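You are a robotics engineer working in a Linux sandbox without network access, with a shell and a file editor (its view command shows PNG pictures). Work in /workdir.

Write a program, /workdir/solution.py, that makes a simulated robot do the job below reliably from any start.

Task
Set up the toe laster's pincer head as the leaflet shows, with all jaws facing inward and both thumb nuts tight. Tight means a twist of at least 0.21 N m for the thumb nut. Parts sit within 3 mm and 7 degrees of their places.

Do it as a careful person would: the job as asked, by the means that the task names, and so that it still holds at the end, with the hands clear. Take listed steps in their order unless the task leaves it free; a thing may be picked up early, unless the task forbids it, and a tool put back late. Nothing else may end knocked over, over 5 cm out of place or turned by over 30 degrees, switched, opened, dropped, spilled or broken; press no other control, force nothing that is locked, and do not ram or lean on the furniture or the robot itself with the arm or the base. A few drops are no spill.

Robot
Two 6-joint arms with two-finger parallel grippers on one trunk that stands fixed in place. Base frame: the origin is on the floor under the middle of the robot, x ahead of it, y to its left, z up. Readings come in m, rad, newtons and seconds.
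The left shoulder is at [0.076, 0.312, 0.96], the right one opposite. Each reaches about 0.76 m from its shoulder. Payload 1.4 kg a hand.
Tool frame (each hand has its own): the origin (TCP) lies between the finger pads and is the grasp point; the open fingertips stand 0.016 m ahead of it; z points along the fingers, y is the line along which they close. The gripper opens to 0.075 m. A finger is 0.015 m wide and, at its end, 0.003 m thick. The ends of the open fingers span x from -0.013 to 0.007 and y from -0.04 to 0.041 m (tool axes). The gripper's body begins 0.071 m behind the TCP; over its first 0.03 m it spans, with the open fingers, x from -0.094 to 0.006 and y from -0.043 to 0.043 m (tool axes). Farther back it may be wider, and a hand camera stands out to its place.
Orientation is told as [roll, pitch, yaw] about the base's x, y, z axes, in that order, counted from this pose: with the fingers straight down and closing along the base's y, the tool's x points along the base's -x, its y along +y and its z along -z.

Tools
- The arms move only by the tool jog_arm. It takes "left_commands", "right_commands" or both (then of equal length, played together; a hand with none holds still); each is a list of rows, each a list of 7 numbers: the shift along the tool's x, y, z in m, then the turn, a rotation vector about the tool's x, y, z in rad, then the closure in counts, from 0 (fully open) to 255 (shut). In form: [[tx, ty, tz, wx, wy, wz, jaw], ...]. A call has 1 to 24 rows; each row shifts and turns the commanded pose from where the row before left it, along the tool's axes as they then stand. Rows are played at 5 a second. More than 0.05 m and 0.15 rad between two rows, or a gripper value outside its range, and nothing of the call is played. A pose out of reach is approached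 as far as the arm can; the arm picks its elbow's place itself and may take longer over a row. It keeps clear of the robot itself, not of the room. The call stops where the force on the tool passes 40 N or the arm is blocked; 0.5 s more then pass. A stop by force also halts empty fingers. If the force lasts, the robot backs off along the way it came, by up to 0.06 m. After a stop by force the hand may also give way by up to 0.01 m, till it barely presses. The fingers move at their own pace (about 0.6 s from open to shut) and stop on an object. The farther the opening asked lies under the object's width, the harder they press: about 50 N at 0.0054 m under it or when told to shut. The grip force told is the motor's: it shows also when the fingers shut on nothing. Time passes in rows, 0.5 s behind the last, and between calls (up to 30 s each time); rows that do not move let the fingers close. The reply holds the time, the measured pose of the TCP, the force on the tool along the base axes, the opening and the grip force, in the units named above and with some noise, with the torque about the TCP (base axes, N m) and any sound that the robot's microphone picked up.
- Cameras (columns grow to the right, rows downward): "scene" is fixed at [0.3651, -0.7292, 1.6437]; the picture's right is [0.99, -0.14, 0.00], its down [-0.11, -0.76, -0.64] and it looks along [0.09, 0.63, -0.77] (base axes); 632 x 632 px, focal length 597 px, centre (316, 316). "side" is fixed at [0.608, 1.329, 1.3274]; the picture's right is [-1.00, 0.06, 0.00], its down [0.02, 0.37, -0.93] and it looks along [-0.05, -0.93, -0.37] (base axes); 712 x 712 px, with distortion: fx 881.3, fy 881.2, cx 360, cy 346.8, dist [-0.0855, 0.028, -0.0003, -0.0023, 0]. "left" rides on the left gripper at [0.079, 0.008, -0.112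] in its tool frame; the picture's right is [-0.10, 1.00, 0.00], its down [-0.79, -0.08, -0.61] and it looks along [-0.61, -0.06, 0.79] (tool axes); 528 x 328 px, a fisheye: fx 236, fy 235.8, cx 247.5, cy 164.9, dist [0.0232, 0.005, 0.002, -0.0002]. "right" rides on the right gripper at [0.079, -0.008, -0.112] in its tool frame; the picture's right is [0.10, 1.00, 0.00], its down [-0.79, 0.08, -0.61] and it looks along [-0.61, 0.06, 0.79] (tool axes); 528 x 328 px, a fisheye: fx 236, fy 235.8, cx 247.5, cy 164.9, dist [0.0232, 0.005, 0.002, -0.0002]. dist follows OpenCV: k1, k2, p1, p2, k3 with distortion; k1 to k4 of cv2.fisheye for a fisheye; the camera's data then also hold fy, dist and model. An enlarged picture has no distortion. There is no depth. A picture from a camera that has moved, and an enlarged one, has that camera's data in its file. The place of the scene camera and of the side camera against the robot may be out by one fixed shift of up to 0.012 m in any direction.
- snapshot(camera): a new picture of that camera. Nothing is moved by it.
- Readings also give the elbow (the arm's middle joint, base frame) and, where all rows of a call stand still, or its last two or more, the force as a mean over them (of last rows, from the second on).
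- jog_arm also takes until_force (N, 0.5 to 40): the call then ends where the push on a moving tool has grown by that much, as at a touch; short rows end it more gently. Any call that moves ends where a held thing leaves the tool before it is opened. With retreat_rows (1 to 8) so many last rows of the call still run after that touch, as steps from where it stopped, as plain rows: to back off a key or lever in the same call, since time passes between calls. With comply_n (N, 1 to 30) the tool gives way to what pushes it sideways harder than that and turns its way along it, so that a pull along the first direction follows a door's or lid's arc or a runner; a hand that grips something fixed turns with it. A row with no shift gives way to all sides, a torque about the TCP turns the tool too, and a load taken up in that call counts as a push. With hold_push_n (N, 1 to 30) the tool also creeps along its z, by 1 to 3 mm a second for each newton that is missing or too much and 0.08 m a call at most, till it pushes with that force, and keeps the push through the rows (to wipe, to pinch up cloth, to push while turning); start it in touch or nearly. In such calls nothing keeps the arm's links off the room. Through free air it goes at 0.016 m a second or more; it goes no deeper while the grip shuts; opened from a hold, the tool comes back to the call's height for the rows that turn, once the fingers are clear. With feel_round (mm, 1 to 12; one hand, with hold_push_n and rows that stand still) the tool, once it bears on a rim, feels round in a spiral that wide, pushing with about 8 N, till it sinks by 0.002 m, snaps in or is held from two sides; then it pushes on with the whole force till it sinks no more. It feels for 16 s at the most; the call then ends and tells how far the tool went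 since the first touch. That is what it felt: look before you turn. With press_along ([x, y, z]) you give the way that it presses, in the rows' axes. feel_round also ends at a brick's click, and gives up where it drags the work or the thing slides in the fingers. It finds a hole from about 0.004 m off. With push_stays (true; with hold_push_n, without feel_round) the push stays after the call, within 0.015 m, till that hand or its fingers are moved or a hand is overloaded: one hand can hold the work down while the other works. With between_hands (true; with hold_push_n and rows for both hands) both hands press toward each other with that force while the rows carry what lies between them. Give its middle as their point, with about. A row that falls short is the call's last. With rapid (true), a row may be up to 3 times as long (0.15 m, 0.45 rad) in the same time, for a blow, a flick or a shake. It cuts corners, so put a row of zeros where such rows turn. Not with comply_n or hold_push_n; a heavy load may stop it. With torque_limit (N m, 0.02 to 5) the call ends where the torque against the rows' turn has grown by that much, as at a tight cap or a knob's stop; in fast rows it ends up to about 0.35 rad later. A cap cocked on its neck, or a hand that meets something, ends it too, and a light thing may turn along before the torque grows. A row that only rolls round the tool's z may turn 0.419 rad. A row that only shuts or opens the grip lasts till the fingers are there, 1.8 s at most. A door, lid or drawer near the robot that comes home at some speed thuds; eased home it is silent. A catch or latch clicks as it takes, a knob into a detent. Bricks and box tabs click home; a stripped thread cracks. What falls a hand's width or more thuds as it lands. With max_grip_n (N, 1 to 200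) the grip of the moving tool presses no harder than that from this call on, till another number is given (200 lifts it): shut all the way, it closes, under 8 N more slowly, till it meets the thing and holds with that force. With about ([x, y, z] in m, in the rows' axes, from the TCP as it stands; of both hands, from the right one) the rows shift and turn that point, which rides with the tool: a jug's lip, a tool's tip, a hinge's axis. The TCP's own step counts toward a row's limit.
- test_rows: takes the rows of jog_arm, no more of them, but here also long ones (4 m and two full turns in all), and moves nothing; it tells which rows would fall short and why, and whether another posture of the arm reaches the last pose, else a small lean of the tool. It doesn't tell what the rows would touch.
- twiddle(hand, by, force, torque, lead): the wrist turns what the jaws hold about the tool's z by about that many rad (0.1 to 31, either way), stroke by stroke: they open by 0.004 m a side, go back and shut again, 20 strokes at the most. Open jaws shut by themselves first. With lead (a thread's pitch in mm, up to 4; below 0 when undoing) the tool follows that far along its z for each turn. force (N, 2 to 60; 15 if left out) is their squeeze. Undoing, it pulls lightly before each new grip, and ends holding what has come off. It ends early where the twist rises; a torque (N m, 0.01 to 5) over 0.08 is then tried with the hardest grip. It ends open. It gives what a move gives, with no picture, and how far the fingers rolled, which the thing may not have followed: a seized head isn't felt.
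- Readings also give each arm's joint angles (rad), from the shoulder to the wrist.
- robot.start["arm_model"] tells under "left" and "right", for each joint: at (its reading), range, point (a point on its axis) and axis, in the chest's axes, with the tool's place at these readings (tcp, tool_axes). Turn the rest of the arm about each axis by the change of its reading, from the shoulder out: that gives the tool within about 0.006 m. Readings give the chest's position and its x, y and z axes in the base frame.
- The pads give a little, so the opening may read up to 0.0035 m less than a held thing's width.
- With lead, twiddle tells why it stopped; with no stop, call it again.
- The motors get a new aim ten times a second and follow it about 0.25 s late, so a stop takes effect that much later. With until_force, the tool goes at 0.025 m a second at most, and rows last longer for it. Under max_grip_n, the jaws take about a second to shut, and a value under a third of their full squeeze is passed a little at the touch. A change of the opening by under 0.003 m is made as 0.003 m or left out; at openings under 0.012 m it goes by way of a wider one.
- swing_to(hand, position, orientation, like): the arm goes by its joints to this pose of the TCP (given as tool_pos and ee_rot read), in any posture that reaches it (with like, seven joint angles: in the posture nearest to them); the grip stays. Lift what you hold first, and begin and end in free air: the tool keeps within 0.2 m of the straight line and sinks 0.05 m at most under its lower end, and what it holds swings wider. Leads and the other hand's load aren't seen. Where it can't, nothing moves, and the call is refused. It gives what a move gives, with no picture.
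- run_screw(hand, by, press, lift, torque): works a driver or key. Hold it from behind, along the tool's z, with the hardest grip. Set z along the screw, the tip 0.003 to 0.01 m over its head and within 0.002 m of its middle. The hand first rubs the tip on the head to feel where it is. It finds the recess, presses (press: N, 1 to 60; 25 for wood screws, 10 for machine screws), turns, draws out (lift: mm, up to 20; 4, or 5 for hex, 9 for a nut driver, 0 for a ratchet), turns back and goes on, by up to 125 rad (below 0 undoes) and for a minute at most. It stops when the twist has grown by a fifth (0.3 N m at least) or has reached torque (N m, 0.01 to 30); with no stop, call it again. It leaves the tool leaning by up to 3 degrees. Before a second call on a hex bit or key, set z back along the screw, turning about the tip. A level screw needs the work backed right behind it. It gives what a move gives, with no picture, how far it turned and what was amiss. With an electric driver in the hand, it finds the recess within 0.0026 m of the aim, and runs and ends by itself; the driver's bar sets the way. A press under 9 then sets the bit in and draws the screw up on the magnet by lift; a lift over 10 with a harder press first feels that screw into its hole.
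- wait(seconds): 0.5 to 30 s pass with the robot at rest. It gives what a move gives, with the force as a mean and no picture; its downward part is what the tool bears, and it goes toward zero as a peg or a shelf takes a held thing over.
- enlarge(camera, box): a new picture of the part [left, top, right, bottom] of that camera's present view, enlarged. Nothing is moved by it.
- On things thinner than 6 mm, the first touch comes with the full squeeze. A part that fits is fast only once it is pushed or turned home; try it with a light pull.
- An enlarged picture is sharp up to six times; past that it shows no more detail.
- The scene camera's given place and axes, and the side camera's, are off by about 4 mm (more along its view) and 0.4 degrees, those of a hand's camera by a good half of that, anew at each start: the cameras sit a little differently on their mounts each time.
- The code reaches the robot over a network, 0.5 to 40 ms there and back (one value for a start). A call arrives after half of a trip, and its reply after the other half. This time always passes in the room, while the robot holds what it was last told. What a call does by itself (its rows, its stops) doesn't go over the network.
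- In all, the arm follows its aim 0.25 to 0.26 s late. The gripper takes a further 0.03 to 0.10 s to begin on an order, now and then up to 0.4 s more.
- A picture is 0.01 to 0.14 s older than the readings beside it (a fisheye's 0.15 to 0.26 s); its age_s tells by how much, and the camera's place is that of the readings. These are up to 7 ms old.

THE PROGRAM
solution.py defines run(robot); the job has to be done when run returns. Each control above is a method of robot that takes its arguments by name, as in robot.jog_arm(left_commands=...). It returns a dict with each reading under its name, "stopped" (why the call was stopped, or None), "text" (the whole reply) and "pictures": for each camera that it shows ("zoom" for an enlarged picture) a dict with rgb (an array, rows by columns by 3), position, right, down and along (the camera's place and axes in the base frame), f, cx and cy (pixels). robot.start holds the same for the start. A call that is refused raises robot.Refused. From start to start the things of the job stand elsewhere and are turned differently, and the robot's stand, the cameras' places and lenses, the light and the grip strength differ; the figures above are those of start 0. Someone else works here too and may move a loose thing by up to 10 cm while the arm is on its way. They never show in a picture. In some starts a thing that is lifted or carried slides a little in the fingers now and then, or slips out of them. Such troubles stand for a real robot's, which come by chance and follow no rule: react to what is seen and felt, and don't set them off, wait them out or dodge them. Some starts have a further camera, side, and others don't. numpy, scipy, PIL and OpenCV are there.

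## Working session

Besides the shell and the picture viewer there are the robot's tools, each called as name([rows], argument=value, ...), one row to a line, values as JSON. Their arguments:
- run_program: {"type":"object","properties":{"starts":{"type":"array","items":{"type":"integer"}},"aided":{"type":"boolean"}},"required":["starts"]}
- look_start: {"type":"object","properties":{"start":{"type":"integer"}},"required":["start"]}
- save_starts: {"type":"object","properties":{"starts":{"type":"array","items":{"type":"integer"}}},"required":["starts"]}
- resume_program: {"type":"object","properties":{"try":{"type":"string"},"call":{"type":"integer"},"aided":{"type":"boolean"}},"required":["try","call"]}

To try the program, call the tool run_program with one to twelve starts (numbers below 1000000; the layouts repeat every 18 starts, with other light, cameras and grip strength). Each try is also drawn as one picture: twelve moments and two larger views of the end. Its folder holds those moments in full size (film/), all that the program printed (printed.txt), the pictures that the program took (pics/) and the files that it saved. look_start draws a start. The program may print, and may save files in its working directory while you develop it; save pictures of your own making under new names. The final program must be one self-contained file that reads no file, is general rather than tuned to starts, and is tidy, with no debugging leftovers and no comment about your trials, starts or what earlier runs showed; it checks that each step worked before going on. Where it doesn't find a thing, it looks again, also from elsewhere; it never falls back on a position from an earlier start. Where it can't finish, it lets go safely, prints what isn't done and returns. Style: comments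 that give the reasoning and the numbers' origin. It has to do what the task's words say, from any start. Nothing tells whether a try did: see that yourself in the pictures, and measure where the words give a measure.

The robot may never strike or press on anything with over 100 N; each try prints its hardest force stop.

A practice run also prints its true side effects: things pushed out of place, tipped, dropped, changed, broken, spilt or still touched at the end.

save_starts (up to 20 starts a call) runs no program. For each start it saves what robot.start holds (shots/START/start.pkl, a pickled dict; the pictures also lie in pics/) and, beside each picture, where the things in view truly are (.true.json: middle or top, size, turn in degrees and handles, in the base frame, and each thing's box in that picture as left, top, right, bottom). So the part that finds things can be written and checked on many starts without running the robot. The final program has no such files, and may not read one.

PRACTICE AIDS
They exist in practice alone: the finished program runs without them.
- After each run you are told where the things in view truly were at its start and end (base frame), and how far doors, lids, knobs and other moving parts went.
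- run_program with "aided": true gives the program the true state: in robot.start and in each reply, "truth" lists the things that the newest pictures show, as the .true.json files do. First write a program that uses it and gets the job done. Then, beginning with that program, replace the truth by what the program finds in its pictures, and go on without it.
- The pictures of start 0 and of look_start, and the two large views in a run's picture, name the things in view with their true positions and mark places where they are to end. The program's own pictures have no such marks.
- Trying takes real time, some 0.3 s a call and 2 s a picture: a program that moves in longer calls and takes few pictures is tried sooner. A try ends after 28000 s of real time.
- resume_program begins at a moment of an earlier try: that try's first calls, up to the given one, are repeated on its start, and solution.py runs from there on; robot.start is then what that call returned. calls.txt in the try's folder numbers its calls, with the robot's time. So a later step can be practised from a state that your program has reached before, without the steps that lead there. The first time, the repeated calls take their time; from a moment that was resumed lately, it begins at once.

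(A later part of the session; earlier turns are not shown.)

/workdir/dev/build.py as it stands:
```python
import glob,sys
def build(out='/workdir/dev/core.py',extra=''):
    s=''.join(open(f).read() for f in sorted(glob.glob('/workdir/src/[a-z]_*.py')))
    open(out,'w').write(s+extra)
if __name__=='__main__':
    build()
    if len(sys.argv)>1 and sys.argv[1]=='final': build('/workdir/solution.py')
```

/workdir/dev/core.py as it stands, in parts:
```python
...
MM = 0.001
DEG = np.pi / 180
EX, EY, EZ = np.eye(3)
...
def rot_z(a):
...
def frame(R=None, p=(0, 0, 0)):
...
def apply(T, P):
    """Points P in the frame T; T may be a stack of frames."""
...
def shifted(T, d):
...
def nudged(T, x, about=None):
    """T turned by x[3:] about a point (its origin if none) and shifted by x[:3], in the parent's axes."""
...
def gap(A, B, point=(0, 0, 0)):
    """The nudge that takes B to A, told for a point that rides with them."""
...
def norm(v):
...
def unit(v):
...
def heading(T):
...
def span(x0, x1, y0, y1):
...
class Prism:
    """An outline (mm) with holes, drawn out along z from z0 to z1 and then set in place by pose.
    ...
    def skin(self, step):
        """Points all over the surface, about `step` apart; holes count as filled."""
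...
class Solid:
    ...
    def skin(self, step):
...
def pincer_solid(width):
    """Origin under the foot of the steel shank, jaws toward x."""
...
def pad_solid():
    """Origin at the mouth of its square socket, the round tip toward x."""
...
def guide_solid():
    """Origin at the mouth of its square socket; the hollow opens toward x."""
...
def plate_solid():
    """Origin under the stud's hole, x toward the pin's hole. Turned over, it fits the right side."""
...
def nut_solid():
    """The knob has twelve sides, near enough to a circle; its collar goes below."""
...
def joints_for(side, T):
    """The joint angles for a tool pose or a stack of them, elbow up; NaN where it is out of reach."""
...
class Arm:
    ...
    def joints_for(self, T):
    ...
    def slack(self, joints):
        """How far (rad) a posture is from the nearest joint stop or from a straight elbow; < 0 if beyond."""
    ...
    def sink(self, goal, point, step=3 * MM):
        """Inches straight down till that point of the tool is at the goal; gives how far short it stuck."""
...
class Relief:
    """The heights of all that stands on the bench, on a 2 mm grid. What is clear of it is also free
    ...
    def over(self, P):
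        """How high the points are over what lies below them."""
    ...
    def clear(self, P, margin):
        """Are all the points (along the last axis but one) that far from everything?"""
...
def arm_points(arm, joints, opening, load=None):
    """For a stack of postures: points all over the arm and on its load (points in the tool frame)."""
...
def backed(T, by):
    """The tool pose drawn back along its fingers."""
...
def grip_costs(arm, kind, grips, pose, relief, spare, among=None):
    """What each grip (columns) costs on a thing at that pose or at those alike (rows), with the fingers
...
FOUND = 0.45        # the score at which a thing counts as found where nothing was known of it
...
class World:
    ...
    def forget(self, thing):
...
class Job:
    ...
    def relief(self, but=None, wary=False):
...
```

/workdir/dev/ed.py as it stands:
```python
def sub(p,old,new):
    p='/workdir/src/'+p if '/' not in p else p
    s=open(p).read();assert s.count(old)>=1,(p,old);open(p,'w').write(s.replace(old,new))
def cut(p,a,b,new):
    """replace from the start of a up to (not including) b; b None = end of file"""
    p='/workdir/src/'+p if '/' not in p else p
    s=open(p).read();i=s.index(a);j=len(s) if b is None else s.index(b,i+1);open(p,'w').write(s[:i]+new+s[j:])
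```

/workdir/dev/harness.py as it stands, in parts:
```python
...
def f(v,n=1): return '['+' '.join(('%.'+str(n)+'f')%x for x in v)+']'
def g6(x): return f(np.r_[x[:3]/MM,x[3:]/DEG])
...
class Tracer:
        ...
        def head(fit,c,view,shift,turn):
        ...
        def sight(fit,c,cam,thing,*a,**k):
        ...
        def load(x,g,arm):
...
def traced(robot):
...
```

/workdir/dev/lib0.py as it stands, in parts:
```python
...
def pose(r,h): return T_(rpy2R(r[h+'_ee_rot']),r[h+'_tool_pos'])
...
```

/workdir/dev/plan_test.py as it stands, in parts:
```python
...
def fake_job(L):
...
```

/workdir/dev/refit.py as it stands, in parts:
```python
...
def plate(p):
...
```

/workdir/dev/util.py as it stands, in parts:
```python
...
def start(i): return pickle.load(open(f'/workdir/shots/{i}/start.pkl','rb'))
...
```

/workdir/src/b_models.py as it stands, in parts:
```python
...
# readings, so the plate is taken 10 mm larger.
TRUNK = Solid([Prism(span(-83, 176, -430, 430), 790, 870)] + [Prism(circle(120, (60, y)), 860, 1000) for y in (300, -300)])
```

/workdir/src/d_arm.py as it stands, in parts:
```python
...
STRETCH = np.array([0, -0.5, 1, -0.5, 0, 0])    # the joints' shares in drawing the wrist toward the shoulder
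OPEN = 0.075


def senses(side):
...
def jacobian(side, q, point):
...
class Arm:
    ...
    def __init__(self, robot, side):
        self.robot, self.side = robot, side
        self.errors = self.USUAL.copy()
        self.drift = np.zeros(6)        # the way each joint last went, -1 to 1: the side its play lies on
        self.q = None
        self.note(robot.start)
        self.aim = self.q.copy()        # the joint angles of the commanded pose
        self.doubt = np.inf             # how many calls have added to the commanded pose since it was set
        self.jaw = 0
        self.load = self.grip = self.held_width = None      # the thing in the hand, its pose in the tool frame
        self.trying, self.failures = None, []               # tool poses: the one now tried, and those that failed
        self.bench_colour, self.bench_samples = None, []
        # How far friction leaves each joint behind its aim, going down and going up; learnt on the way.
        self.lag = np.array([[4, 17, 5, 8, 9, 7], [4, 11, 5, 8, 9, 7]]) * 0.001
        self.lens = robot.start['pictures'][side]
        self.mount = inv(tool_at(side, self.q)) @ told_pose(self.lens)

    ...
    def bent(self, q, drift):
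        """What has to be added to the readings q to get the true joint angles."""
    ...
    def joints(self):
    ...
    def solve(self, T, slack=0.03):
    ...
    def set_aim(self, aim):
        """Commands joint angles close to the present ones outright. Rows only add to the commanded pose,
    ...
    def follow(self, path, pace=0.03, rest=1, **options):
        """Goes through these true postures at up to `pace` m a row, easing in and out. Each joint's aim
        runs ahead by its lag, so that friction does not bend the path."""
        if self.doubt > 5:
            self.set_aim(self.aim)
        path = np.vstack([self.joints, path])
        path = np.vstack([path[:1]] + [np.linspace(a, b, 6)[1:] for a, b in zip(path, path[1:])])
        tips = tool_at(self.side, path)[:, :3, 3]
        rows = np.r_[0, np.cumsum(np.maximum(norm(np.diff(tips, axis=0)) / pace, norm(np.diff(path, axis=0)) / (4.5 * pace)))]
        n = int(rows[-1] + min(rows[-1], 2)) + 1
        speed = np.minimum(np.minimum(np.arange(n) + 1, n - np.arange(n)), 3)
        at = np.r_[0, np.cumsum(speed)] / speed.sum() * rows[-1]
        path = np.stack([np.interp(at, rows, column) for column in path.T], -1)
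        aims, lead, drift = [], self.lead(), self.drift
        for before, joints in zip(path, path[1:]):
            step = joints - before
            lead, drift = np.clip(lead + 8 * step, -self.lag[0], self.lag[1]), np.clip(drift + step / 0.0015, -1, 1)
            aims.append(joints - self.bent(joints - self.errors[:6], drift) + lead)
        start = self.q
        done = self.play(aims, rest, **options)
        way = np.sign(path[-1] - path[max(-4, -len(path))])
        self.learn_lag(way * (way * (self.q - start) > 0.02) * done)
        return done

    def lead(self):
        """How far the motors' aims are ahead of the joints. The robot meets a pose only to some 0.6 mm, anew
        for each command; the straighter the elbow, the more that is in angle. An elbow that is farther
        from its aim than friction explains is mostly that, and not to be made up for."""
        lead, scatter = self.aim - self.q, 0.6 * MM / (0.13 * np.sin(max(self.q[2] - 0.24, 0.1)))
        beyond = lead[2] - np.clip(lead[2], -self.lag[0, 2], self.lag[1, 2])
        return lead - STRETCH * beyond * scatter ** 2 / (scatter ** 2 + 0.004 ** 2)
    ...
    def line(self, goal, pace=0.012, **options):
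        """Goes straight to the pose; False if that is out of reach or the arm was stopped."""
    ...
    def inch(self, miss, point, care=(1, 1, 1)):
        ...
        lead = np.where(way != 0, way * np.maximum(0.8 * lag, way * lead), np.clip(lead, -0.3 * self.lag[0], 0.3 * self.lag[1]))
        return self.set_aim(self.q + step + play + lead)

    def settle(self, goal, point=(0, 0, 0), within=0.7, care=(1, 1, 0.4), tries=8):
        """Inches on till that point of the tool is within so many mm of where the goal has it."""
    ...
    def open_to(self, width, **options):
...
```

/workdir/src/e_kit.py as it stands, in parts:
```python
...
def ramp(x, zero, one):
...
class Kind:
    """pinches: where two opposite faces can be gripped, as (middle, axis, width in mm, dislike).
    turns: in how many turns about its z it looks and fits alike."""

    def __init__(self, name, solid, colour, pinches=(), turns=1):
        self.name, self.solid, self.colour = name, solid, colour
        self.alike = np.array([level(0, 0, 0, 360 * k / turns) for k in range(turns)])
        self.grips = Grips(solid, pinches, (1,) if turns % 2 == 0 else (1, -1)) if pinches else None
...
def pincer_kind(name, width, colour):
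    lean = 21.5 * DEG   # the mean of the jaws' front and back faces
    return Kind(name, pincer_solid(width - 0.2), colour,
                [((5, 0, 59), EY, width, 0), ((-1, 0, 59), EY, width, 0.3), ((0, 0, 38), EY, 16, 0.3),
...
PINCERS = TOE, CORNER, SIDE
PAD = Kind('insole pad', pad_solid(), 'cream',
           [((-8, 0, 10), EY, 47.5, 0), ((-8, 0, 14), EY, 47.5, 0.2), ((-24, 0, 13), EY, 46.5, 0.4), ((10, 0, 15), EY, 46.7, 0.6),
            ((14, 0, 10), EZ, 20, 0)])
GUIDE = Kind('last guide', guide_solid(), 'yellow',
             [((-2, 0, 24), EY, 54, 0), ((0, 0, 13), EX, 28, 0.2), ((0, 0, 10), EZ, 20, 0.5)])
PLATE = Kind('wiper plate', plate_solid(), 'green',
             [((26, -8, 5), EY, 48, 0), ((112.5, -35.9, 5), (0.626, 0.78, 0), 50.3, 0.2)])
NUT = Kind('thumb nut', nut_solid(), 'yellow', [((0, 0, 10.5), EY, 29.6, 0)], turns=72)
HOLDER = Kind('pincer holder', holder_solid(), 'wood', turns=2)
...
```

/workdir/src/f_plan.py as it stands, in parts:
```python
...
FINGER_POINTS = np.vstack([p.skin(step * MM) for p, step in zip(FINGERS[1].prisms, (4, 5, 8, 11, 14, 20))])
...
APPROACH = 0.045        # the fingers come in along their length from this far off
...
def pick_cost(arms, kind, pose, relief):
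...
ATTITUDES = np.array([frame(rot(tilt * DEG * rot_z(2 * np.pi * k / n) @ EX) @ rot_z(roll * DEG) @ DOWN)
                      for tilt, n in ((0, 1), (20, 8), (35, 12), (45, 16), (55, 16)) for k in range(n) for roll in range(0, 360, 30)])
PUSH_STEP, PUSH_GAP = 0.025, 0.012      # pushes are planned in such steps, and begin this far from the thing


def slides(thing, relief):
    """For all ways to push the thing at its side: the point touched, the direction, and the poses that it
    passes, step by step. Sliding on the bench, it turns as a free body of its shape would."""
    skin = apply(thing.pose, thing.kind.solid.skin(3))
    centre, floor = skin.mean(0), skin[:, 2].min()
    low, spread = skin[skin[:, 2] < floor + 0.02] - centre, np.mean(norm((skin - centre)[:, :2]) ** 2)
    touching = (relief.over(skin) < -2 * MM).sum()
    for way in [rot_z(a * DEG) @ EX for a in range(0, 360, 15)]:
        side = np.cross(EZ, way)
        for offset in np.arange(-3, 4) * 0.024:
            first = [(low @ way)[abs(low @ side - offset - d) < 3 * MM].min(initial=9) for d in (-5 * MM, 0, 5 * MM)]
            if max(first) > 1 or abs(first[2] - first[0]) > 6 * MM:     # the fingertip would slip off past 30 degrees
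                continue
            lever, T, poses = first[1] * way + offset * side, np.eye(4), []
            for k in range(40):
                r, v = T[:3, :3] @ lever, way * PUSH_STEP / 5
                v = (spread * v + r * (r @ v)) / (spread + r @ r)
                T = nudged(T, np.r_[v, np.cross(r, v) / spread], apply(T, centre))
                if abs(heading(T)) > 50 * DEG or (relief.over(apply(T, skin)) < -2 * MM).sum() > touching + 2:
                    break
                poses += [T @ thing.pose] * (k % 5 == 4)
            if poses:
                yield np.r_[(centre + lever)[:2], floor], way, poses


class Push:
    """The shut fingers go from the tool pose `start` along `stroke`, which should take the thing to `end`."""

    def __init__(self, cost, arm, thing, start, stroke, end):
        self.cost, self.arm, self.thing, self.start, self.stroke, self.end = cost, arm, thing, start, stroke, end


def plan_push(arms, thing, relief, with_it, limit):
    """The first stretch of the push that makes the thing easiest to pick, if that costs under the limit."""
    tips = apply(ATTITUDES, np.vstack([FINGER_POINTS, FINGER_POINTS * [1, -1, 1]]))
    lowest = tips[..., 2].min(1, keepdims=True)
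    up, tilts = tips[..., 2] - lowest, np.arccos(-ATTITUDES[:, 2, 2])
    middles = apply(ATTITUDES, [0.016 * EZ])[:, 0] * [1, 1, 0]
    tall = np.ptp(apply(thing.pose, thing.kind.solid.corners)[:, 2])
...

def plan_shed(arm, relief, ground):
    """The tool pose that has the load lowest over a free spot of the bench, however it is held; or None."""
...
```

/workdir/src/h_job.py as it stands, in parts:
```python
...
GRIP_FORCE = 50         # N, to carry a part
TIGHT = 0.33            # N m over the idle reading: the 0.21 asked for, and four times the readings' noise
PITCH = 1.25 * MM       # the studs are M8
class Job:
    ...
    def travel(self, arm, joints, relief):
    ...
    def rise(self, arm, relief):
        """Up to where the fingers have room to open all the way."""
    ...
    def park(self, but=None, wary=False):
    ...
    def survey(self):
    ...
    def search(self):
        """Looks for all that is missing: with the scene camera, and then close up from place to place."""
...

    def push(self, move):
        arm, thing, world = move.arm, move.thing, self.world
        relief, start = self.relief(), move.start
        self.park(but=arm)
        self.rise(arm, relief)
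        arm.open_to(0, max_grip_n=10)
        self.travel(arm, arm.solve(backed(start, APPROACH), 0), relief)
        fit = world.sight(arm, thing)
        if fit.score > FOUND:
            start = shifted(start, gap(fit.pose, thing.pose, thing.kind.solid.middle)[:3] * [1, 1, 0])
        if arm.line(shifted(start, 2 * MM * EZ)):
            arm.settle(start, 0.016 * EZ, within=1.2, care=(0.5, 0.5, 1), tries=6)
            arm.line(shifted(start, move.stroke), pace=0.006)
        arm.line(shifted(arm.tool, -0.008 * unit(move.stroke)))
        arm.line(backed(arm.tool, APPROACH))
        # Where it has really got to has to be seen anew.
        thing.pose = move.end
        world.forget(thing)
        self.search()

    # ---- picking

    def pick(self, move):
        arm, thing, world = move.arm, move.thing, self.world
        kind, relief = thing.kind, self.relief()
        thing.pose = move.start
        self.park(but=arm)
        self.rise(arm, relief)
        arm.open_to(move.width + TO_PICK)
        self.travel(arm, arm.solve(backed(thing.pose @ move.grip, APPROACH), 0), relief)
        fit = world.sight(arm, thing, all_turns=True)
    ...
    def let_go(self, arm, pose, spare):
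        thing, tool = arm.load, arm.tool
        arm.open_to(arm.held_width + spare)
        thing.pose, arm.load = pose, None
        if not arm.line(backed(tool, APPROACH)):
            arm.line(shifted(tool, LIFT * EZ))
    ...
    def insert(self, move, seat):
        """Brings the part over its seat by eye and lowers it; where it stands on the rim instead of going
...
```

```bash
cd /workdir/dev; export OMP_NUM_THREADS=1 OPENBLAS_NUM_THREADS=1; cat > an_skew.py <<'EOF'
from plan_test import *
def test(job,t,label):
    rel=job.relief(t);print(label)
    for deg in (12,18,25):
        out=[]
        for a in range(0,360,45):
            S=nudged(np.eye(4),np.r_[0,0,0,deg*DEG*np.cos(a*DEG),0,deg*DEG*np.sin(a*DEG)],0.008*EZ)
            g=copy.copy(t.kind.grips);g.poses=g.poses@S
            c=min((grip_costs(arm,t.kind,g,t.pose,rel,TO_PICK) for arm in job.arms),key=lambda c:c.min())
            k,j=np.unravel_index(c.argmin(),c.shape);T=t.pose@t.kind.alike[k]@g.poses[j]
            out.append('%.1f/%d/l%.0f'%(c.min(),np.isfinite(c).sum(),np.degrees(np.arcsin(abs(T[2,1])))) if np.isfinite(c.min()) else '-')
        print('  ',deg,*out)
job=fake_job(10);w=job.world
t=max((t for t in w.things if t.kind is NUT),key=lambda t:t.pose[0,3]);t.pose=shifted(t.pose,0.007*EX);w.head.pose=shifted(w.head.pose,0.007*EX);test(job,t,'nut10')
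job=fake_job(11);w=job.world
t=min((t for t in w.things if t.kind is CORNER),key=lambda t:t.pose[0,3]);test(job,t,'corner11')
t.pose=shifted(t.pose,-0.005*EX);test(job,t,'corner11 -5')
EOF
time python3 an_skew.py
```

```text
nut10
   12 - - - - - - - -
   18 - - - - - - - -
   25 - - - - - - - -
corner11
   12 - - - - - - - -
   18 - - - - - - - -
   25 - - - - - - - -
corner11 -5
   12 - - - - - - - -
   18 - - - - - - - -
   25 - - - - - - - -
real	0m4.876s
user	0m4.609s
sys	0m0.196s
```

```bash
cd /workdir/dev; export OMP_NUM_THREADS=1 OPENBLAS_NUM_THREADS=1; cat > an_skew.py <<'EOF'
from plan_test import *
def test(job,t,label):
    rel=job.relief(t);print(label);rows=[]
    for deg,a in [(0,0)]+[(d,a) for d in (12,20) for a in range(0,360,45)]:
        S=nudged(np.eye(4),np.r_[0,0,0,deg*DEG*np.cos(a*DEG),0,deg*DEG*np.sin(a*DEG)],0.008*EZ)
        G=t.kind.grips
        tools=((t.pose@t.kind.alike)[:,None]@(G.poses@S)).reshape(-1,4,4);W=np.tile(G.widths,len(t.kind.alike))
        k=tools[:,2,2]<-.25;tools,W=tools[k],W[k]
        for arm in job.arms:
            ways=np.array([tools,backed(tools,APPROACH/3),backed(tools,APPROACH),shifted(tools,LIFT*EZ)]);J=arm.joints_for(ways);sl=arm.slack(J).min(0)
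            for n in np.flatnonzero(sl>0.06):
                P=np.concatenate([arm_points(arm,q[n][None],W[n]+TO_PICK)[0] for q in J[:3]]);bad=rel.over(P)<1.4*MM
                if bad.sum()<40:
                    L=apply(inv(tools[n]),P[bad])/MM
                    rows.append((bad.sum(),deg,a,arm.side,'tilt %.0f j3 %.2f'%(np.degrees(np.arccos(-tools[n][2,2])),J[0,n,2]),np.flatnonzero(bad)[:3]//(len(P)//3),L.min(0,initial=999).round(),L.max(0,initial=-999).round(),(P[bad].mean(0)/MM).round() if bad.any() else ''))
    for r in sorted(rows,key=lambda r:r[0])[:10]: print('  ',*r)
job=fake_job(10);w=job.world
t=max((t for t in w.things if t.kind is NUT),key=lambda t:t.pose[0,3]);t.pose=shifted(t.pose,0.007*EX);w.head.pose=shifted(w.head.pose,0.007*EX);test(job,t,'nut10')
job=fake_job(11);w=job.world
t=min((t for t in w.things if t.kind is CORNER),key=lambda t:t.pose[0,3]);print(t.pose[:3,3],heading(t.pose)/DEG);test(job,t,'corner11')
EOF
time python3 an_skew.py
```

```text
nut10
   0 20 225 right tilt 40 j3 0.54 [] [999. 999. 999.] [-999. -999. -999.] 
   1 12 45 right tilt 40 j3 0.55 [1] [ -5.  -5. -69.] [ -5.  -5. -69.] [ 648. -161.  817.]
   1 12 225 right tilt 40 j3 0.58 [1] [ -5.  -5. -69.] [ -5.  -5. -69.] [ 648. -161.  817.]
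   1 20 225 right tilt 40 j3 0.58 [1] [ -5.  -5. -69.] [ -5.  -5. -69.] [ 648. -160.  816.]
   2 0 0 right tilt 40 j3 0.54 [0 1] [ 10.   3. -69.] [ 10.   3. -66.] [ 641. -155.  809.]
   2 12 45 right tilt 40 j3 0.57 [0 1] [ 10.   3. -69.] [ 10.   3. -66.] [ 640. -157.  809.]
   2 12 90 right tilt 40 j3 0.62 [0 1] [  -5.   -5. -113.] [106.  23. -69.] [ 598. -136.  803.]
   2 12 225 right tilt 40 j3 0.60 [0 1] [ 10.   3. -69.] [ 10.   3. -66.] [ 640. -158.  809.]
   2 20 90 right tilt 40 j3 0.70 [0 1] [ 10.   3. -69.] [ 10.   3. -66.] [ 641. -157.  810.]
   2 20 90 right tilt 40 j3 0.68 [0 1] [ 10.   3. -69.] [ 10.   3. -66.] [ 642. -166.  810.]
[0.181 0.039 0.74 ] -47.0
corner11
   16 20 135 right tilt 40 j3 1.49 [0 0 0] [ 0. 14.  4.] [ 7. 19. 16.] [174.  48. 807.]
   18 20 135 right tilt 36 j3 1.74 [0 0 0] [ 0. 14.  1.] [ 7. 19. 16.] [175.  47. 809.]
   23 20 90 left tilt 29 j3 1.85 [0 0 0] [ 0. 14.  0.] [ 7. 20. 16.] [175.  49. 805.]
   23 20 90 right tilt 29 j3 1.39 [0 0 0] [ 0. 14.  0.] [ 7. 20. 16.] [175.  49. 805.]
   25 12 135 left tilt 35 j3 1.72 [0 0 0] [-99. -45. -96.] [ 7. 20. 16.] [181.  48. 808.]
   25 12 135 right tilt 35 j3 1.42 [0 0 0] [-99. -45. -96.] [ 7. 20. 16.] [181.  48. 808.]
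   29 20 315 right tilt 40 j3 1.77 [0 0 0] [ -4. -21.   0.] [  6. -16.  16.] [174.  19. 803.]
   31 12 90 left tilt 29 j3 1.88 [0 0 0] [-4. 14. -5.] [ 7. 21. 16.] [175.  48. 808.]
   31 12 90 right tilt 29 j3 1.37 [0 0 0] [-4. 14. -5.] [ 7. 21. 16.] [175.  48. 808.]
   31 20 90 left tilt 24 j3 1.81 [0 0 0] [ 0. 14. -5.] [ 7. 21. 16.] [175.  49. 808.]
real	0m5.223s
user	0m5.165s
sys	0m0.056s
```

```bash
cd /workdir/dev; export OMP_NUM_THREADS=1 OPENBLAS_NUM_THREADS=1; cat > an_rake.py <<'EOF'
from plan_test import *
A=np.array([frame(rot(tilt*DEG*rot_z(az*DEG)@EX)@rot_z(roll*DEG)@DOWN) for tilt in range(0,61,5) for az in range(0,360,10 if tilt else 360) for roll in range(0,360,15)])
def test(job,t,ways,radius,heights):
  rel=job.relief()
  for wayd in ways:
   way=rot_z(wayd*DEG)@EX
   for name,att in (('fine',A),('ATT',ATTITUDES)):
    for opening,s in ((0,1),(OPEN,1),(OPEN,-1)):
      out=[]
      F=(FINGER_POINTS+opening/2*EY)*[1,s,1];low=apply(att,F[::3])[...,2].min(1);mid=apply(att,[0.016*EZ+s*(opening/2+0.0015)*EY])[:,0]*[1,1,0]
      for h in heights:
        T=shifted(att,t.pose[:3,3]-way*(radius+0.011)+h*MM*EZ-mid-low[:,None]*EZ);res=[0,0,0]
        for arm in job.arms:
          q=arm.joints_for(T);k=np.flatnonzero(arm.slack(q)>0.1)
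          for n,m in enumerate((Relief.TIGHT,Relief.FAIR,Relief.AMPLE)):
            if len(k): k=k[np.concatenate([rel.clear(arm_points(arm,q[x],opening),m) for x in np.array_split(k,len(k)//300+1)])]
            res[n]+=len(k)
        out.append(res)
      print(wayd,name,opening,s,out)
job=fake_job(10);w=job.world
t=max((t for t in w.things if t.kind is NUT),key=lambda t:t.pose[0,3]);t.pose=shifted(t.pose,0.007*EX);w.head.pose=shifted(w.head.pose,0.007*EX);test(job,t,(-60,-90,-105),.015,(3,9))
job=fake_job(11);w=job.world
t=min((t for t in w.things if t.kind is CORNER),key=lambda t:t.pose[0,3]);test(job,t,(-75,75),.012,(3,15))
EOF
time python3 an_rake.py
```

```text
-60 fine 0 1 [[0, 0, 0], [0, 0, 0]]
-60 fine 0.075 1 [[0, 0, 0], [0, 0, 0]]
-60 fine 0.075 -1 [[0, 0, 0], [0, 0, 0]]
-60 ATT 0 1 [[0, 0, 0], [0, 0, 0]]
-60 ATT 0.075 1 [[0, 0, 0], [0, 0, 0]]
-60 ATT 0.075 -1 [[0, 0, 0], [0, 0, 0]]
-90 fine 0 1 [[0, 0, 0], [0, 0, 0]]
-90 fine 0.075 1 [[0, 0, 0], [1, 0, 0]]
-90 fine 0.075 -1 [[0, 0, 0], [0, 0, 0]]
-90 ATT 0 1 [[0, 0, 0], [0, 0, 0]]
-90 ATT 0.075 1 [[0, 0, 0], [1, 0, 0]]
-90 ATT 0.075 -1 [[0, 0, 0], [0, 0, 0]]
-105 fine 0 1 [[0, 0, 0], [0, 0, 0]]
-105 fine 0.075 1 [[0, 0, 0], [0, 0, 0]]
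-105 fine 0.075 -1 [[1, 0, 0], [1, 0, 0]]
-105 ATT 0 1 [[0, 0, 0], [0, 0, 0]]
-105 ATT 0.075 1 [[0, 0, 0], [0, 0, 0]]
-105 ATT 0.075 -1 [[0, 0, 0], [0, 0, 0]]
-75 fine 0 1 [[0, 0, 0], [0, 0, 0]]
-75 fine 0.075 1 [[0, 0, 0], [0, 0, 0]]
-75 fine 0.075 -1 [[0, 0, 0], [0, 0, 0]]
-75 ATT 0 1 [[0, 0, 0], [0, 0, 0]]
-75 ATT 0.075 1 [[0, 0, 0], [0, 0, 0]]
-75 ATT 0.075 -1 [[0, 0, 0], [0, 0, 0]]
75 fine 0 1 [[0, 0, 0], [0, 0, 0]]
75 fine 0.075 1 [[0, 0, 0], [0, 0, 0]]
75 fine 0.075 -1 [[0, 0, 0], [0, 0, 0]]
75 ATT 0 1 [[0, 0, 0], [0, 0, 0]]
75 ATT 0.075 1 [[0, 0, 0], [0, 0, 0]]
75 ATT 0.075 -1 [[0, 0, 0], [0, 0, 0]]
real	0m9.236s
user	0m7.560s
sys	0m1.652s
```

```bash
cd /workdir/dev; export OMP_NUM_THREADS=1 OPENBLAS_NUM_THREADS=1; cat > an_fine.py <<'EOF'
from plan_test import *
job=fake_job(10);w=job.world
t=max((t for t in w.things if t.kind is NUT),key=lambda t:t.pose[0,3]);t.pose=shifted(t.pose,0.007*EX);w.head.pose=shifted(w.head.pose,0.007*EX)
rel=job.relief(t);arm=job.arms[1];rng=np.random.default_rng(0)
def trial(lean,zp,spots,n=60000):
    az=rng.uniform(-70,70,n);tilt=rng.uniform(30,56,n);ln=rng.uniform(-lean,lean,n)
    R=(Rotation.from_euler('ZXY',np.c_[az,ln,-tilt]*DEG)).as_matrix()@DOWN
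    sp=np.array(spots)[rng.integers(len(spots),size=n)]
    T=np.tile(np.eye(4),(n,1,1));T[:,:3,:3]=R;T[:,:3,3]=t.pose[:3,3]+zp*MM*EZ-(R@(np.c_[sp[:,0],0*az,sp[:,1]]*MM)[...,None])[...,0]
    J=arm.joints_for(np.array([T,backed(T,APPROACH/3),backed(T,APPROACH),shifted(T,LIFT*EZ)]));k=np.flatnonzero(arm.slack(J).min(0)>0.03)
    for m in (Relief.BARE,Relief.TIGHT,Relief.FAIR):
        for q in J[:3]:
            if len(k): k=k[np.concatenate([rel.clear(arm_points(arm,q[x],0.0406),m) for x in np.array_split(k,len(k)//300+1)])]
        b=k[J[0,k,2].argmax()] if len(k) else None
        print(lean,zp,m,len(k),'' if b is None else 'j3 %.2f az %.0f tilt %.0f lean %.0f %s'%(J[0,b,2],az[b],tilt[b],ln[b],sp[b]))
S=[(-1,8),(0.5,13),(4.5,14),(-3.5,14)]
trial(0,10.5,S,15000);trial(0,13,S,15000);trial(22,10.5,S);trial(22,13,S)
EOF
time python3 an_fine.py
```

```text
0 10.5 (0, 1.4) 2 j3 0.54 az -6 tilt 40 lean 0 [ 4.5 14. ]
0 10.5 (2, 1.4) 0 
0 10.5 (4, 1.4) 0 
0 13 (0, 1.4) 0 
0 13 (2, 1.4) 0 
0 13 (4, 1.4) 0 
22 10.5 (0, 1.4) 6 j3 0.57 az -4 tilt 42 lean -4 [ 4.5 14. ]
22 10.5 (2, 1.4) 0 
22 10.5 (4, 1.4) 0 
22 13 (0, 1.4) 14 j3 0.74 az -31 tilt 33 lean 21 [ 4.5 14. ]
22 13 (2, 1.4) 0 
22 13 (4, 1.4) 0 
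real	0m4.366s
user	0m4.066s
sys	0m0.228s
```

```bash
cd /workdir/dev; export OMP_NUM_THREADS=1 OPENBLAS_NUM_THREADS=1; cp -r ../src /workdir/src_before_brace; cat > e1.py <<'EOF'
from ed import *
sub('d_arm.py',"OPEN = 0.075\n","""STIFFNESS = np.array([80, 80, 80, 10, 10, 10])  # N m per rad: from how far a load draws the motors off their aims
OPEN = 0.075
""")
sub('d_arm.py',"""        self.trying, self.failures = None, [] ""","""        self.thrust = np.zeros(3)                           # the force that the empty fingertips are to exert
        self.trying, self.failures = None, [] """)
sub('d_arm.py',"aims.append(joints - self.bent(joints - self.errors[:6], drift) + lead)","aims.append(joints - self.bent(joints - self.errors[:6], drift) + self.brace(joints) + lead)")
sub('d_arm.py',"""    def lead(self):
        \"\"\"How far the motors' aims are ahead of the joints. The""","""    def brace(self, joints):
        \"\"\"How far the motors have to aim ahead to bear a load or to push; they know only the arm's own weight.\"\"\"
        kind = self.load and self.load.kind
        point, force = (apply(self.grip, kind.centre), kind.weight * EZ) if kind else (TIP, self.thrust)
        return force @ jacobian(self.side, joints, point)[:3] / STIFFNESS

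    def bear(self, thrust):
        \"\"\"Stays where it is, but leaves its load's weight to what is below, and exerts this force instead.\"\"\"
        unbraced = self.aim - self.brace(self.joints)
        self.load, self.thrust = None, thrust
        return self.set_aim(unbraced + self.brace(self.joints))

    def lead(self):
        \"\"\"How far friction has the motors' aims ahead of the joints. The""")
sub('d_arm.py',"lead, scatter = self.aim - self.q, 0.6","lead, scatter = self.aim - self.q - self.brace(self.joints), 0.6")
sub('d_arm.py',"return self.set_aim(self.q + step + play + lead)","return self.set_aim(self.q + step + play + lead + self.brace(self.joints))")
sub('d_arm.py',"OPEN = 0.075\n","OPEN = 0.075\nTIP = 0.016 * EZ\n")
sub('e_kit.py',"""    turns: in how many turns about its z it looks and fits alike.\"\"\"

    def __init__(self, name, solid, colour, pinches=(), turns=1):
        self.name, self.solid, self.colour = name, solid, colour
""","""    turns: in how many turns about its z it looks and fits alike. weight: in N.\"\"\"

    def __init__(self, name, solid, colour, weight=0, pinches=(), turns=1):
        self.name, self.solid, self.colour = name, solid, colour
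        self.weight, self.centre = weight, solid.skin(2).mean(0) if weight else None
""")
sub('e_kit.py',"pincer_solid(width - 0.2), colour,","pincer_solid(width - 0.2), colour, 1.0,")
sub('e_kit.py',"pad_solid(), 'cream',","pad_solid(), 'cream', 0.6,")
sub('e_kit.py',"guide_solid(), 'yellow',","guide_solid(), 'yellow', 0.8,")
sub('e_kit.py',"plate_solid(), 'green',","plate_solid(), 'green', 2.7,")
sub('e_kit.py',"nut_solid(), 'yellow', [","nut_solid(), 'yellow', 0.5, [")
sub('h_job.py',"""        arm.open_to(arm.held_width + spare)
        thing.pose, arm.load = pose, None
""","""        arm.bear(np.zeros(3))
        arm.open_to(arm.held_width + spare)
        thing.pose = pose
""")
sub('h_job.py',"arm.settle(start, 0.016 * EZ,","arm.settle(start, TIP,")
sub('f_plan.py',"[0.016 * EZ]","[TIP]")
EOF
python3 e1.py; python3 build.py
cat > probe_drag.py <<'EOF'
import os
os.environ['OMP_NUM_THREADS']=os.environ['OPENBLAS_NUM_THREADS']='1'
import sys
sys.path.insert(0,'/workdir/dev')
from harness import *
import harness
def drag(job,thing,spot,stroke,press,mu):
    w=job.world;relief=job.relief(thing)
    tips=apply(ATTITUDES,np.vstack([FINGER_POINTS,FINGER_POINTS*[1,-1,1]]));low=tips[...,2].min(1,keepdims=True)
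    near=tips[...,2]<low+1*MM;touch=(tips*near[...,None]).sum(1)/near.sum(1)[:,None];touch[:,2]=low[:,0]
    T=shifted(ATTITUDES,apply(thing.pose,spot)-touch);best=[]
    for arm in job.arms:
        J=arm.joints_for(np.array([backed(T,APPROACH),T,shifted(T,stroke)]));sl=arm.slack(J).min(0)
        for m,extra in ((Relief.AMPLE,0),(Relief.FAIR,.4),(Relief.TIGHT,1)):
            k=np.flatnonzero(sl>0.06)
            for q in J: k=k[relief.clear(arm_points(arm,q[k],0),m)]
            best+=[(extra+np.arccos(-T[n,2,2])+ramp(sl[n],.35,.05),arm.side,n) for n in k]
    harness.P('DRAG',thing.kind.name,len(best),min(best,default=None))
    if not best: return
    c,side,n=min(best);arm=[a for a in job.arms if a.side==side][0];start=T[n]
    job.park(but=arm);job.rise(arm,job.relief());arm.open_to(0,max_grip_n=10)
    job.travel(arm,arm.solve(backed(start,APPROACH),0),job.relief())
    fit=w.sight(arm,thing);start=shifted(start,gap(fit.pose,thing.pose,spot)[:3]*[1,1,0]);thing.pose=fit.pose
    arm.line(shifted(start,3*MM*EZ));arm.settle(shifted(start,MM*EZ),TIP,within=1.0,tries=5)
    arm.bear(-press*EZ);harness.P('pressed',g6(gap(start,arm.tool,TIP)))
    arm.thrust=-press*EZ+mu*(press+thing.kind.weight)*unit(stroke)
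    arm.line(shifted(arm.tool,stroke),pace=0.006)
    arm.bear(np.zeros(3));arm.line(shifted(arm.tool,0.01*EZ));arm.line(backed(arm.tool,APPROACH))
    before=thing.pose;w.forget(thing);job.search();new=min([t for t in w.things if t.kind is thing.kind],key=lambda t:norm(t.middle-thing.middle))
    harness.P('RESULT',thing.kind.name,'tilt %.0f'%np.degrees(np.arccos(-start[2,2])),f(stroke/MM,0),g6(gap(new.pose,before,spot)))
def run(robot):
    job=traced(robot)
    try:
        job.survey();w=job.world
        drag(job,max((t for t in w.things if t.kind is NUT),key=lambda t:t.pose[0,3]),np.array([0,0,16])*MM,np.array([0,-0.06,0]),3,0.4)
        drag(job,[t for t in w.things if t.kind is PAD][0],np.array([0,0,20])*MM,np.array([-0.02,0.05,0]),3,0.4)
        drag(job,[t for t in w.things if t.kind is PLATE and t.pose[2,2]<0][0],np.array([76,-27,0])*MM,np.array([0.0,0.04,0]),6,0.4)
        drag(job,[t for t in w.things if t.kind is PLATE and t.pose[2,2]>0][0],np.array([76,-27,10])*MM,np.array([-0.06,0.0,0]),6,0.4)
    except Exception: harness.P(traceback.format_exc())
EOF
cp probe_drag.py ../solution.py
```

```text
(no output)
```

run_program(starts=[118], aided=true)

```text
start 118: the program ran to its end; ended at 257 s after 143 calls; force stops 0; side effects: none; picture: runs/043_start118/film.png
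truly, at the start (base frame, m): toe pincer middle [0.462, -0.257, 0.777], turned 64.0 degrees; corner pincer middle [0.543, 0.193, 0.777], turned 179.0 degrees; corner pincer middle [0.486, -0.323, 0.777], turned -55.0 degrees; side pincer middle [0.381, 0.279, 0.783], turned -99.0 degrees; side pincer middle [0.36, -0.359, 0.783], turned -66.0 degrees; side pincer middle [0.367, 0.188, 0.783], turned -99.0 degrees; side pincer middle [0.36, 0.143, 0.783], turned -99.0 degrees; insole pad middle [0.665, 0.064, 0.75], turned -171.0 degrees; last guide middle [0.375, -0.112, 0.759], turned 144.0 degrees; wiper plate middle [0.695, 0.287, 0.745], turned 100.0 degrees; wiper plate middle [0.563, -0.434, 0.745], turned 86.0 degrees; thumb nut middle [0.69, -0.161, 0.748], turned -18.0 degrees; thumb nut middle [0.606, -0.283, 0.748], turned 35.0 degrees; pincer holder middle [0.386, -0.407, 0.75], turned -66.0 degrees; pincer holder middle [0.375, 0.21, 0.75], turned -99.0 degrees
truly, at the end (base frame, m): toe pincer middle [0.462, -0.257, 0.777], turned 64.0 degrees; corner pincer middle [0.543, 0.193, 0.777], turned 179.0 degrees; corner pincer middle [0.486, -0.323, 0.777], turned -55.0 degrees; side pincer middle [0.381, 0.279, 0.783], turned -99.0 degrees; side pincer middle [0.36, -0.359, 0.783], turned -66.0 degrees; side pincer middle [0.367, 0.188, 0.783], turned -99.0 degrees; side pincer middle [0.36, 0.143, 0.783], turned -99.0 degrees; insole pad middle [0.65, 0.114, 0.75], turned -171.0 degrees; last guide middle [0.375, -0.112, 0.759], turned 144.0 degrees; wiper plate middle [0.683, 0.286, 0.745], turned 100.0 degrees; wiper plate middle [0.565, -0.4, 0.745], turned 86.0 degrees; thumb nut middle [0.691, -0.17, 0.748], turned -17.0 degrees; thumb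 nut middle [0.606, -0.283, 0.748], turned 35.0 degrees; pincer holder middle [0.375, 0.21, 0.75], turned -99.0 degrees
```

```bash
cd /workdir; tail -n +20 runs/043_start118/o.txt | cut -c1-140
```

```text
DRAG thumb nut 6 (np.float64(1.2399865301373263), 'right', np.int64(238))
    sight thumb nut v002 s0.65 m0.77 f0.91 n83 [-1.3 -0.3 -0.8 -0.0 0.1 0.0]
      line 1 [-0.4 0.8 -3.1 -0.1 0.7 -0.0] F [-2 -0 0]
      settle 1 [0.3 0.3 1.4 -0.3 -0.1 0.1] F [-3 0 0]
pressed [2.4 1.2 3.5 -0.1 -0.6 0.2]
      line 1 [8.9 7.9 14.8 0.9 -2.7 0.7] F [-2 1 2]
      line 1 [1.7 0.1 6.8 -0.0 -0.5 0.0] F [2 0 -0]
      line 1 [0.0 -3.1 3.7 -0.2 -0.4 -0.2] F [2 -0 1]
  scan right v003 #88 t146 r162 missing []
    + thumb nut [698 -174 740]y-3 v004 s0.64 m0.70 f0.91 n149
RESULT thumb nut tilt 35 [0 -60 0] [2.8 -9.6 0.5 -0.0 -0.1 -1.0]
DRAG insole pad 37 (np.float64(0.7853981633974484), 'left', np.int64(381))
    sight insole pad v005 s0.83 m0.92 f0.56 n237 [0.1 0.2 -1.8 -0.1 -0.0 -0.2]
      line 1 [2.0 -0.0 -0.3 0.1 -0.1 0.3] F [-2 1 0]
      settle 1 [0.0 -0.2 0.6 -0.0 -0.1 0.0] F [1 -0 -0]
pressed [2.5 -0.6 3.5 -0.3 -0.6 0.1]
      line 1 [-3.5 -1.9 0.2 -0.4 0.4 -0.6] F [1 -1 4]
      line 1 [2.2 -1.9 8.4 -0.3 -1.0 -0.1] F [-0 -1 -1]
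      line 1 [0.0 -0.3 4.3 0.2 -0.0 0.2] F [-1 -0 0]
  scan left v006 #107 t193 r208 missing []
    + insole pad [657 117 740]y-81 v007 s0.83 m0.91 f0.90 n163
RESULT insole pad tilt 45 [-20 50 0] [-13.8 51.1 1.7 0.1 0.0 0.2]
DRAG wiper plate 257 (np.float64(0.3490658503988661), 'right', np.int64(63))
    sight wiper plate v008 s0.83 m0.88 f0.94 n271 [-0.3 -0.6 -0.1 0.1 -0.1 -0.2]
      line 1 [2.3 -0.8 -2.8 0.0 0.2 -0.2] F [-1 1 1]
      settle 1 [0.2 -0.1 1.6 0.2 0.3 -0.1] F [-0 -0 -0]
pressed [0.7 -1.4 2.2 -0.2 -0.0 -0.1]
      line 1 [-1.4 -4.3 0.5 -0.7 0.4 -0.5] F [1 -1 5]
      line 1 [2.2 0.1 6.1 -0.0 -0.7 0.2] F [1 0 -0]
      line 1 [1.2 1.0 4.9 0.0 -0.1 0.3] F [1 -0 -0]
  scan right v009 #124 t222 r242 missing []
    + wiper plate [502 -440 750]y136T180 v010 s0.78 m0.82 f0.92 n328
RESULT wiper plate tilt 20 [0 40 0] [2.9 34.7 0.2 -0.2 0.0 -0.2]
DRAG wiper plate 76 (np.float64(0.6108652381980151), 'left', np.int64(219))
    sight wiper plate v011 s0.74 m0.78 f0.91 n349 [0.1 2.2 -2.6 0.5 0.2 0.2]
      line 1 [-1.4 -1.3 -0.1 -0.3 0.1 -0.3] F [-2 -0 0]
      settle 1 [-0.6 -0.1 -1.6 0.0 -0.1 -0.1] F [0 -1 0]
pressed [6.0 -1.4 4.1 -0.4 -1.6 -0.2]
      line 1 [1.8 1.0 1.0 0.0 -0.4 0.3] F [3 -1 5]
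      line 1 [1.7 0.1 1.9 0.0 -0.2 0.0] F [0 0 -0]
      line 1 [-1.1 -0.4 0.3 -0.0 0.1 -0.1] F [1 -0 -0]
  scan left v012 #143 t257 r280 missing []
    + wiper plate [763 255 740]y-171 v013 s0.67 m0.70 f0.93 n360
RESULT wiper plate tilt 35 [-60 0 0] [-11.6 -1.1 2.3 -0.5 -0.2 -0.8]
```

```bash
cd /workdir/dev; export OMP_NUM_THREADS=1 OPENBLAS_NUM_THREADS=1; cat > e2.py <<'EOF'
from ed import *
cut('f_plan.py',"PUSH_STEP, PUSH_GAP =","def plan_shed",'''PUSH_STEP, PUSH_GAP = 0.025, 0.012      # pushes are planned in such steps, and begin this far from the thing
SHUT_TIPS = apply(ATTITUDES, np.vstack([FINGER_POINTS, FINGER_POINTS * [1, -1, 1]])[np.tile(FINGER_POINTS[:, 2] > -0.04, 2)])
SLANTS = 0.3 * (np.arccos(-ATTITUDES[:, 2, 2]) / (45 * DEG)) ** 2


def at_side(contact, way, tall):
    """The tool poses from which the shut fingers can push that way at a thing's foot, and their costs."""
    lowest = SHUT_TIPS[..., 2].min(1, keepdims=True)
    middles = apply(ATTITUDES, [TIP])[:, 0] * [1, 1, 0]
    # Fingers that lean over the thing meet its upper edge; past 45 degrees they would only press it down.
    ahead = [np.where(SHUT_TIPS[..., 2] - lowest < height, SHUT_TIPS @ way, -9).max(1) for height in (4 * MM, min(tall - 3 * MM, 0.02))]
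    lean = (ahead[1] - ahead[0]) / min(tall, 0.023)
    T = shifted(ATTITUDES, contact - middles - np.outer(ahead[1] - middles @ way + PUSH_GAP, way) - lowest * EZ)[lean < 0.8]
    costs = (SLANTS + 2 * ramp(lean, 0.2, 0.8))[lean < 0.8]
    # Just over the bench or, where the thing is tall enough, just over the head's base plate.
    heights = [height for height in (3 * MM, 15 * MM) if height < tall - 4 * MM]
    return np.vstack([shifted(T, height * EZ) for height in heights]), np.concatenate([costs + 40 * height for height in heights])


def on_top(contact):
    """The tool poses in which a corner of one open finger is 2 mm over that point, and their costs. The
    hand then stands well to one side of the thing, and the corner catches in a nut's hole."""
    pointed = (abs(ATTITUDES[:, 2, 0]) > np.sin(25 * DEG)) & (abs(ATTITUDES[:, 2, 1]) < np.sin(20 * DEG))
    T = ATTITUDES[pointed]
    corners = [TIP + s * (OPEN / 2 + 1.5 * MM) * EY - 6.5 * MM * np.sign(T[:, 2, :1]) * EX for s in (1, -1)]
    return (np.vstack([shifted(T, contact + 3 * MM * EZ - apply(T, corner[:, None])[:, 0]) for corner in corners]),
            np.tile(SLANTS[pointed], 2))


def slides(thing, relief):
    """For all ways to push the thing or to drag it: the direction, the poses that it passes step by step,
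    the fingers' opening, and the tool poses to begin from with their costs."""
    skin = apply(thing.pose, thing.kind.solid.skin(3))
    centre, floor, tall = skin.mean(0), skin[:, 2].min(), np.ptp(skin[:, 2])
    low, spread = skin[skin[:, 2] < floor + 0.02] - centre, np.mean(norm((skin - centre)[:, :2]) ** 2)
    touching = (relief.over(skin) < -2 * MM).sum()

    def course(lever, way):
        """Sliding on the bench, it turns as a free body of its shape would."""
        T, poses = np.eye(4), []
        for k in range(40):
            r, v = T[:3, :3] @ lever, way * PUSH_STEP / 5
            v = (spread * v + r * (r @ v)) / (spread + r @ r)
            T = nudged(T, np.r_[v, np.cross(r, v) / spread], apply(T, centre))
            if abs(heading(T)) > 50 * DEG or (relief.over(apply(T, skin)) < -2 * MM).sum() > touching + 2:
                break
            poses += [T @ thing.pose] * (k % 5 == 4)
        return poses

    for way in [rot_z(a * DEG) @ EX for a in range(0, 360, 15)]:
        # A plate is too heavy to follow a fingertip on its top, and the rest would topple.
        poses = course(np.zeros(3), way) if thing.kind in (NUT, PAD) and abs(thing.pose[2, 2]) > 0.99 else []
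        if poses:
            yield way, poses, OPEN, *on_top(np.r_[centre[:2], floor + tall])
        side = np.cross(EZ, way)
        for offset in np.arange(-3, 4) * 0.024:
            first = [(low @ way)[abs(low @ side - offset - d) < 3 * MM].min(initial=9) for d in (-5 * MM, 0, 5 * MM)]
            lever = first[1] * way + offset * side
            # On a face that is over 30 degrees askew the fingertip would slip off.
            poses = course(lever, way) if max(first) < 1 and abs(first[2] - first[0]) < 6 * MM else []
            if poses:
                yield way, poses, 0, *at_side(np.r_[(centre + lever)[:2], floor], way, tall)


class Push:
    """The fingers set out from the tool pose `start` to take the thing by `stroke` to `end`: open ones
    drag it by its top, shut ones push at its side."""

    def __init__(self, cost, arm, thing, opening, start, stroke, end):
        self.cost, self.arm, self.thing, self.opening = cost, arm, thing, opening
        self.start, self.stroke, self.end = start, stroke, end


def plan_push(arms, thing, relief, with_it, limit):
    """The first stretch of the push that makes the thing easiest to pick, if that costs under the limit."""
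    best = None
    for way, poses, opening, T, dislikes in slides(thing, relief):
        stroke, options = min(len(poses), 2) * PUSH_STEP * way, []
        whole = stroke + PUSH_GAP * way * (opening == 0)
        for arm in arms:
            joints = arm.joints_for(np.array([T, shifted(T, whole), backed(T, APPROACH), shifted(T, whole / 2)]))
            slack = arm.slack(joints).min(0)
            costs = 1 + dislikes + ramp(slack, 0.35, 0.05) ** 2
            for failed in arm.failures:
                costs += 1.5 * (norm(T[:, :3, 3] - failed[:3, 3]) < 0.03) * ramp((T * failed)[:, :3, :3].sum((1, 2)), 2.4, 3)
            k = np.flatnonzero(slack > 0.06)
            for margin, extra in ((Relief.TIGHT, 0.8), (Relief.FAIR, 0)):
                for n, (q, among) in enumerate(zip(joints, (with_it, relief) * 2)):
                    P = arm_points(arm, q[k], opening)
                    if n != 2:      # once down, the fingertips may reach in under the trunk's plate
                        P[(P[..., 0] < TRUNK.corners[:, 0].max() + 6 * MM) & (P[..., 2] < TRUNK.corners[:, 2].min()), 2] = 9
                    k = k[among.clear(P, margin)]
                options += [(costs[n] + extra, arm, T[n]) for n in k]
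        if options:
            cost, arm, start = min(options, key=lambda option: option[0])
            before = np.inf
            for n, pose in enumerate(poses):
                if cost + 0.15 * n > (best.cost if best else limit):
                    break
                # It may not go quite as far as reckoned.
                after = pick_cost(arms, thing.kind, pose, relief)
                total, before = cost + 0.15 * n + min(max(before, after), after + 1), after
                if total < (best.cost if best else limit):
                    best = Push(total, arm, thing, opening, start, min(n + 1, 2) * PUSH_STEP * way, poses[min(n, 1)])
    return best


''')
sub('b_models.py',"Prism(span(-83, 176, -430, 430), 790, 870)","Prism(span(-83, 176, -430, 430), 780, 870)")
cut('h_job.py',"    def push(self, move):","    # ---- picking",'''    def push(self, move):
        arm, thing, world = move.arm, move.thing, self.world
        relief, start, way = self.relief(), move.start, unit(move.stroke)
        self.park(but=arm)
        self.rise(arm, relief)
        arm.open_to(move.opening, max_grip_n=10)
        self.travel(arm, arm.solve(backed(start, APPROACH), 0), relief)
        fit = world.sight(arm, thing)
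        if fit.score > FOUND:
            start = shifted(start, gap(fit.pose, thing.pose, thing.kind.solid.middle)[:3])
        if arm.line(shifted(start, 2 * MM * EZ)):
            arm.settle(start, TIP, within=1.2, care=(1, 1, 1), tries=6)
            if move.opening:
                arm.sink(shifted(start, -10 * MM * EZ), TIP)
                start, press, away = arm.tool, DRAG_FORCE, EZ
            else:
                start, press, away = shifted(start, PUSH_GAP * way), 0, -way
                arm.line(start)
            # Unbraced, the soft wrist would give way and ride up over the thing.
            arm.thrust = BENCH_FRICTION * (thing.kind.weight + press) * way - press * EZ
            arm.line(shifted(start, move.stroke), pace=0.006)
            arm.bear(np.zeros(3))
            arm.line(shifted(arm.tool, 0.01 * away))
        arm.line(backed(arm.tool, APPROACH))
        # Where it has really got to has to be seen anew.
        thing.pose = move.end
        world.forget(thing)
        self.search()

''')
sub('h_job.py',"TIGHT = 0.33 ","DRAG_FORCE = 2          # N, on the top of a part that weighs less than a third of that\nBENCH_FRICTION = 0.5\nTIGHT = 0.33 ")
EOF
python3 e2.py; python3 build.py; (python3 plan_test.py 10 0 6 & python3 plan_test.py 11 17 7 4; wait)
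```

```text
11: to:(co)L6.8p50@75/45>R0.1/10 co:R3.7/24 co:L5.3/22 si:R0.2/0 si:R0.1/0 si:R2.3/10 si:L3.9/10>L0.9/10 in:L5.3/0>L1.8/10 la:R0.6/0 wi:L6.2/0>L1.8/0 wi:R1.8/0 th:R0.8/10~l34 th:R1.2/10~r34 41s
10: to:(in)L2.8p50@150/45>(th)R11.7/40>R4.1/0>R0.7/30 co:R3.8/29 co:L6.9/0>R3.8/29 si:R1.3/30 si:R3.2/29 si:L3.1/0>R0.1/10 si:L4.2/36 in:L7.8/50 la:R1.2/10 wi:L11.3/30>L5.0/40 wi:R2.3/10 th:L1.5/10~l26 th:R1.1/10~r34 68s
17: to:R4.6/40>R0.2/10 co:R3.8/29 co:L5.0/0>R2.0/10 si:R0.1/0 si:R0.7/0 si:R0.8/10 si:R3.2/29 in:R8.8/20>R1.8/10 la:R1.2/10 wi:L3.5/40 wi:R2.3/10 th:R0.8/10~r34 th:R0.9/10~r34 43s
0: to:(wi)L2.9p50@-165/35>R4.7/45 co:R5.5/45 co:L7.5/10>R4.4/36 si:L4.9/45 si:R3.7/36 si:L6.5/0>L3.5/40 si:L4.1/45 in:R4.0/30 la:R0.2/10 wi:L4.7/50 wi:R2.9/20 th:R2.9/40~l25 th:L4.4/50~r28 38s
7: to:(co)R2.2p50@180/20>R3.5/20>R0.1/10 co:R3.8/24 co:R9.8/10>R6.2/60>R1.4/0 si:R0.3/0 si:R0.0/0 si:R0.2/0 si:R2.9/20 in:L7.9/30>L2.6/20 la:R5.4/40>R0.1/10 wi:L6.7/0>L2.3/10 wi:R2.0/0 th:R1.8/10~l34 th:R3.5/30~r34 64s
4: to:R0.0/0 co:R1.4/0 co:R4.4/10>R1.4/0 si:R0.0/0 si:R0.9/10 si:R1.3/10 si:R3.8/36 in:L6.5/0>R1.8/10 la:R1.1/0 wi:L2.6/20 wi:R1.8/0 th:R0.6/0~r34 th:R0.9/10~r34 42s
6: to:(in)L2.0p50@90/35>(th)R7.1/40>(wi)L2.6p50@-165/20>R0.3/20 co:R2.8/10 co:L6.1/40>R2.1/10 si:R0.7/10 si:R0.9/20 si:R1.3/20 si:R3.6/36 in:R6.3/30>R1.8/10 la:R0.1/10 wi:L2.9/30 wi:R2.3/0 th:R0.7/10~r31 th:R2.9/10~r34 84s
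```

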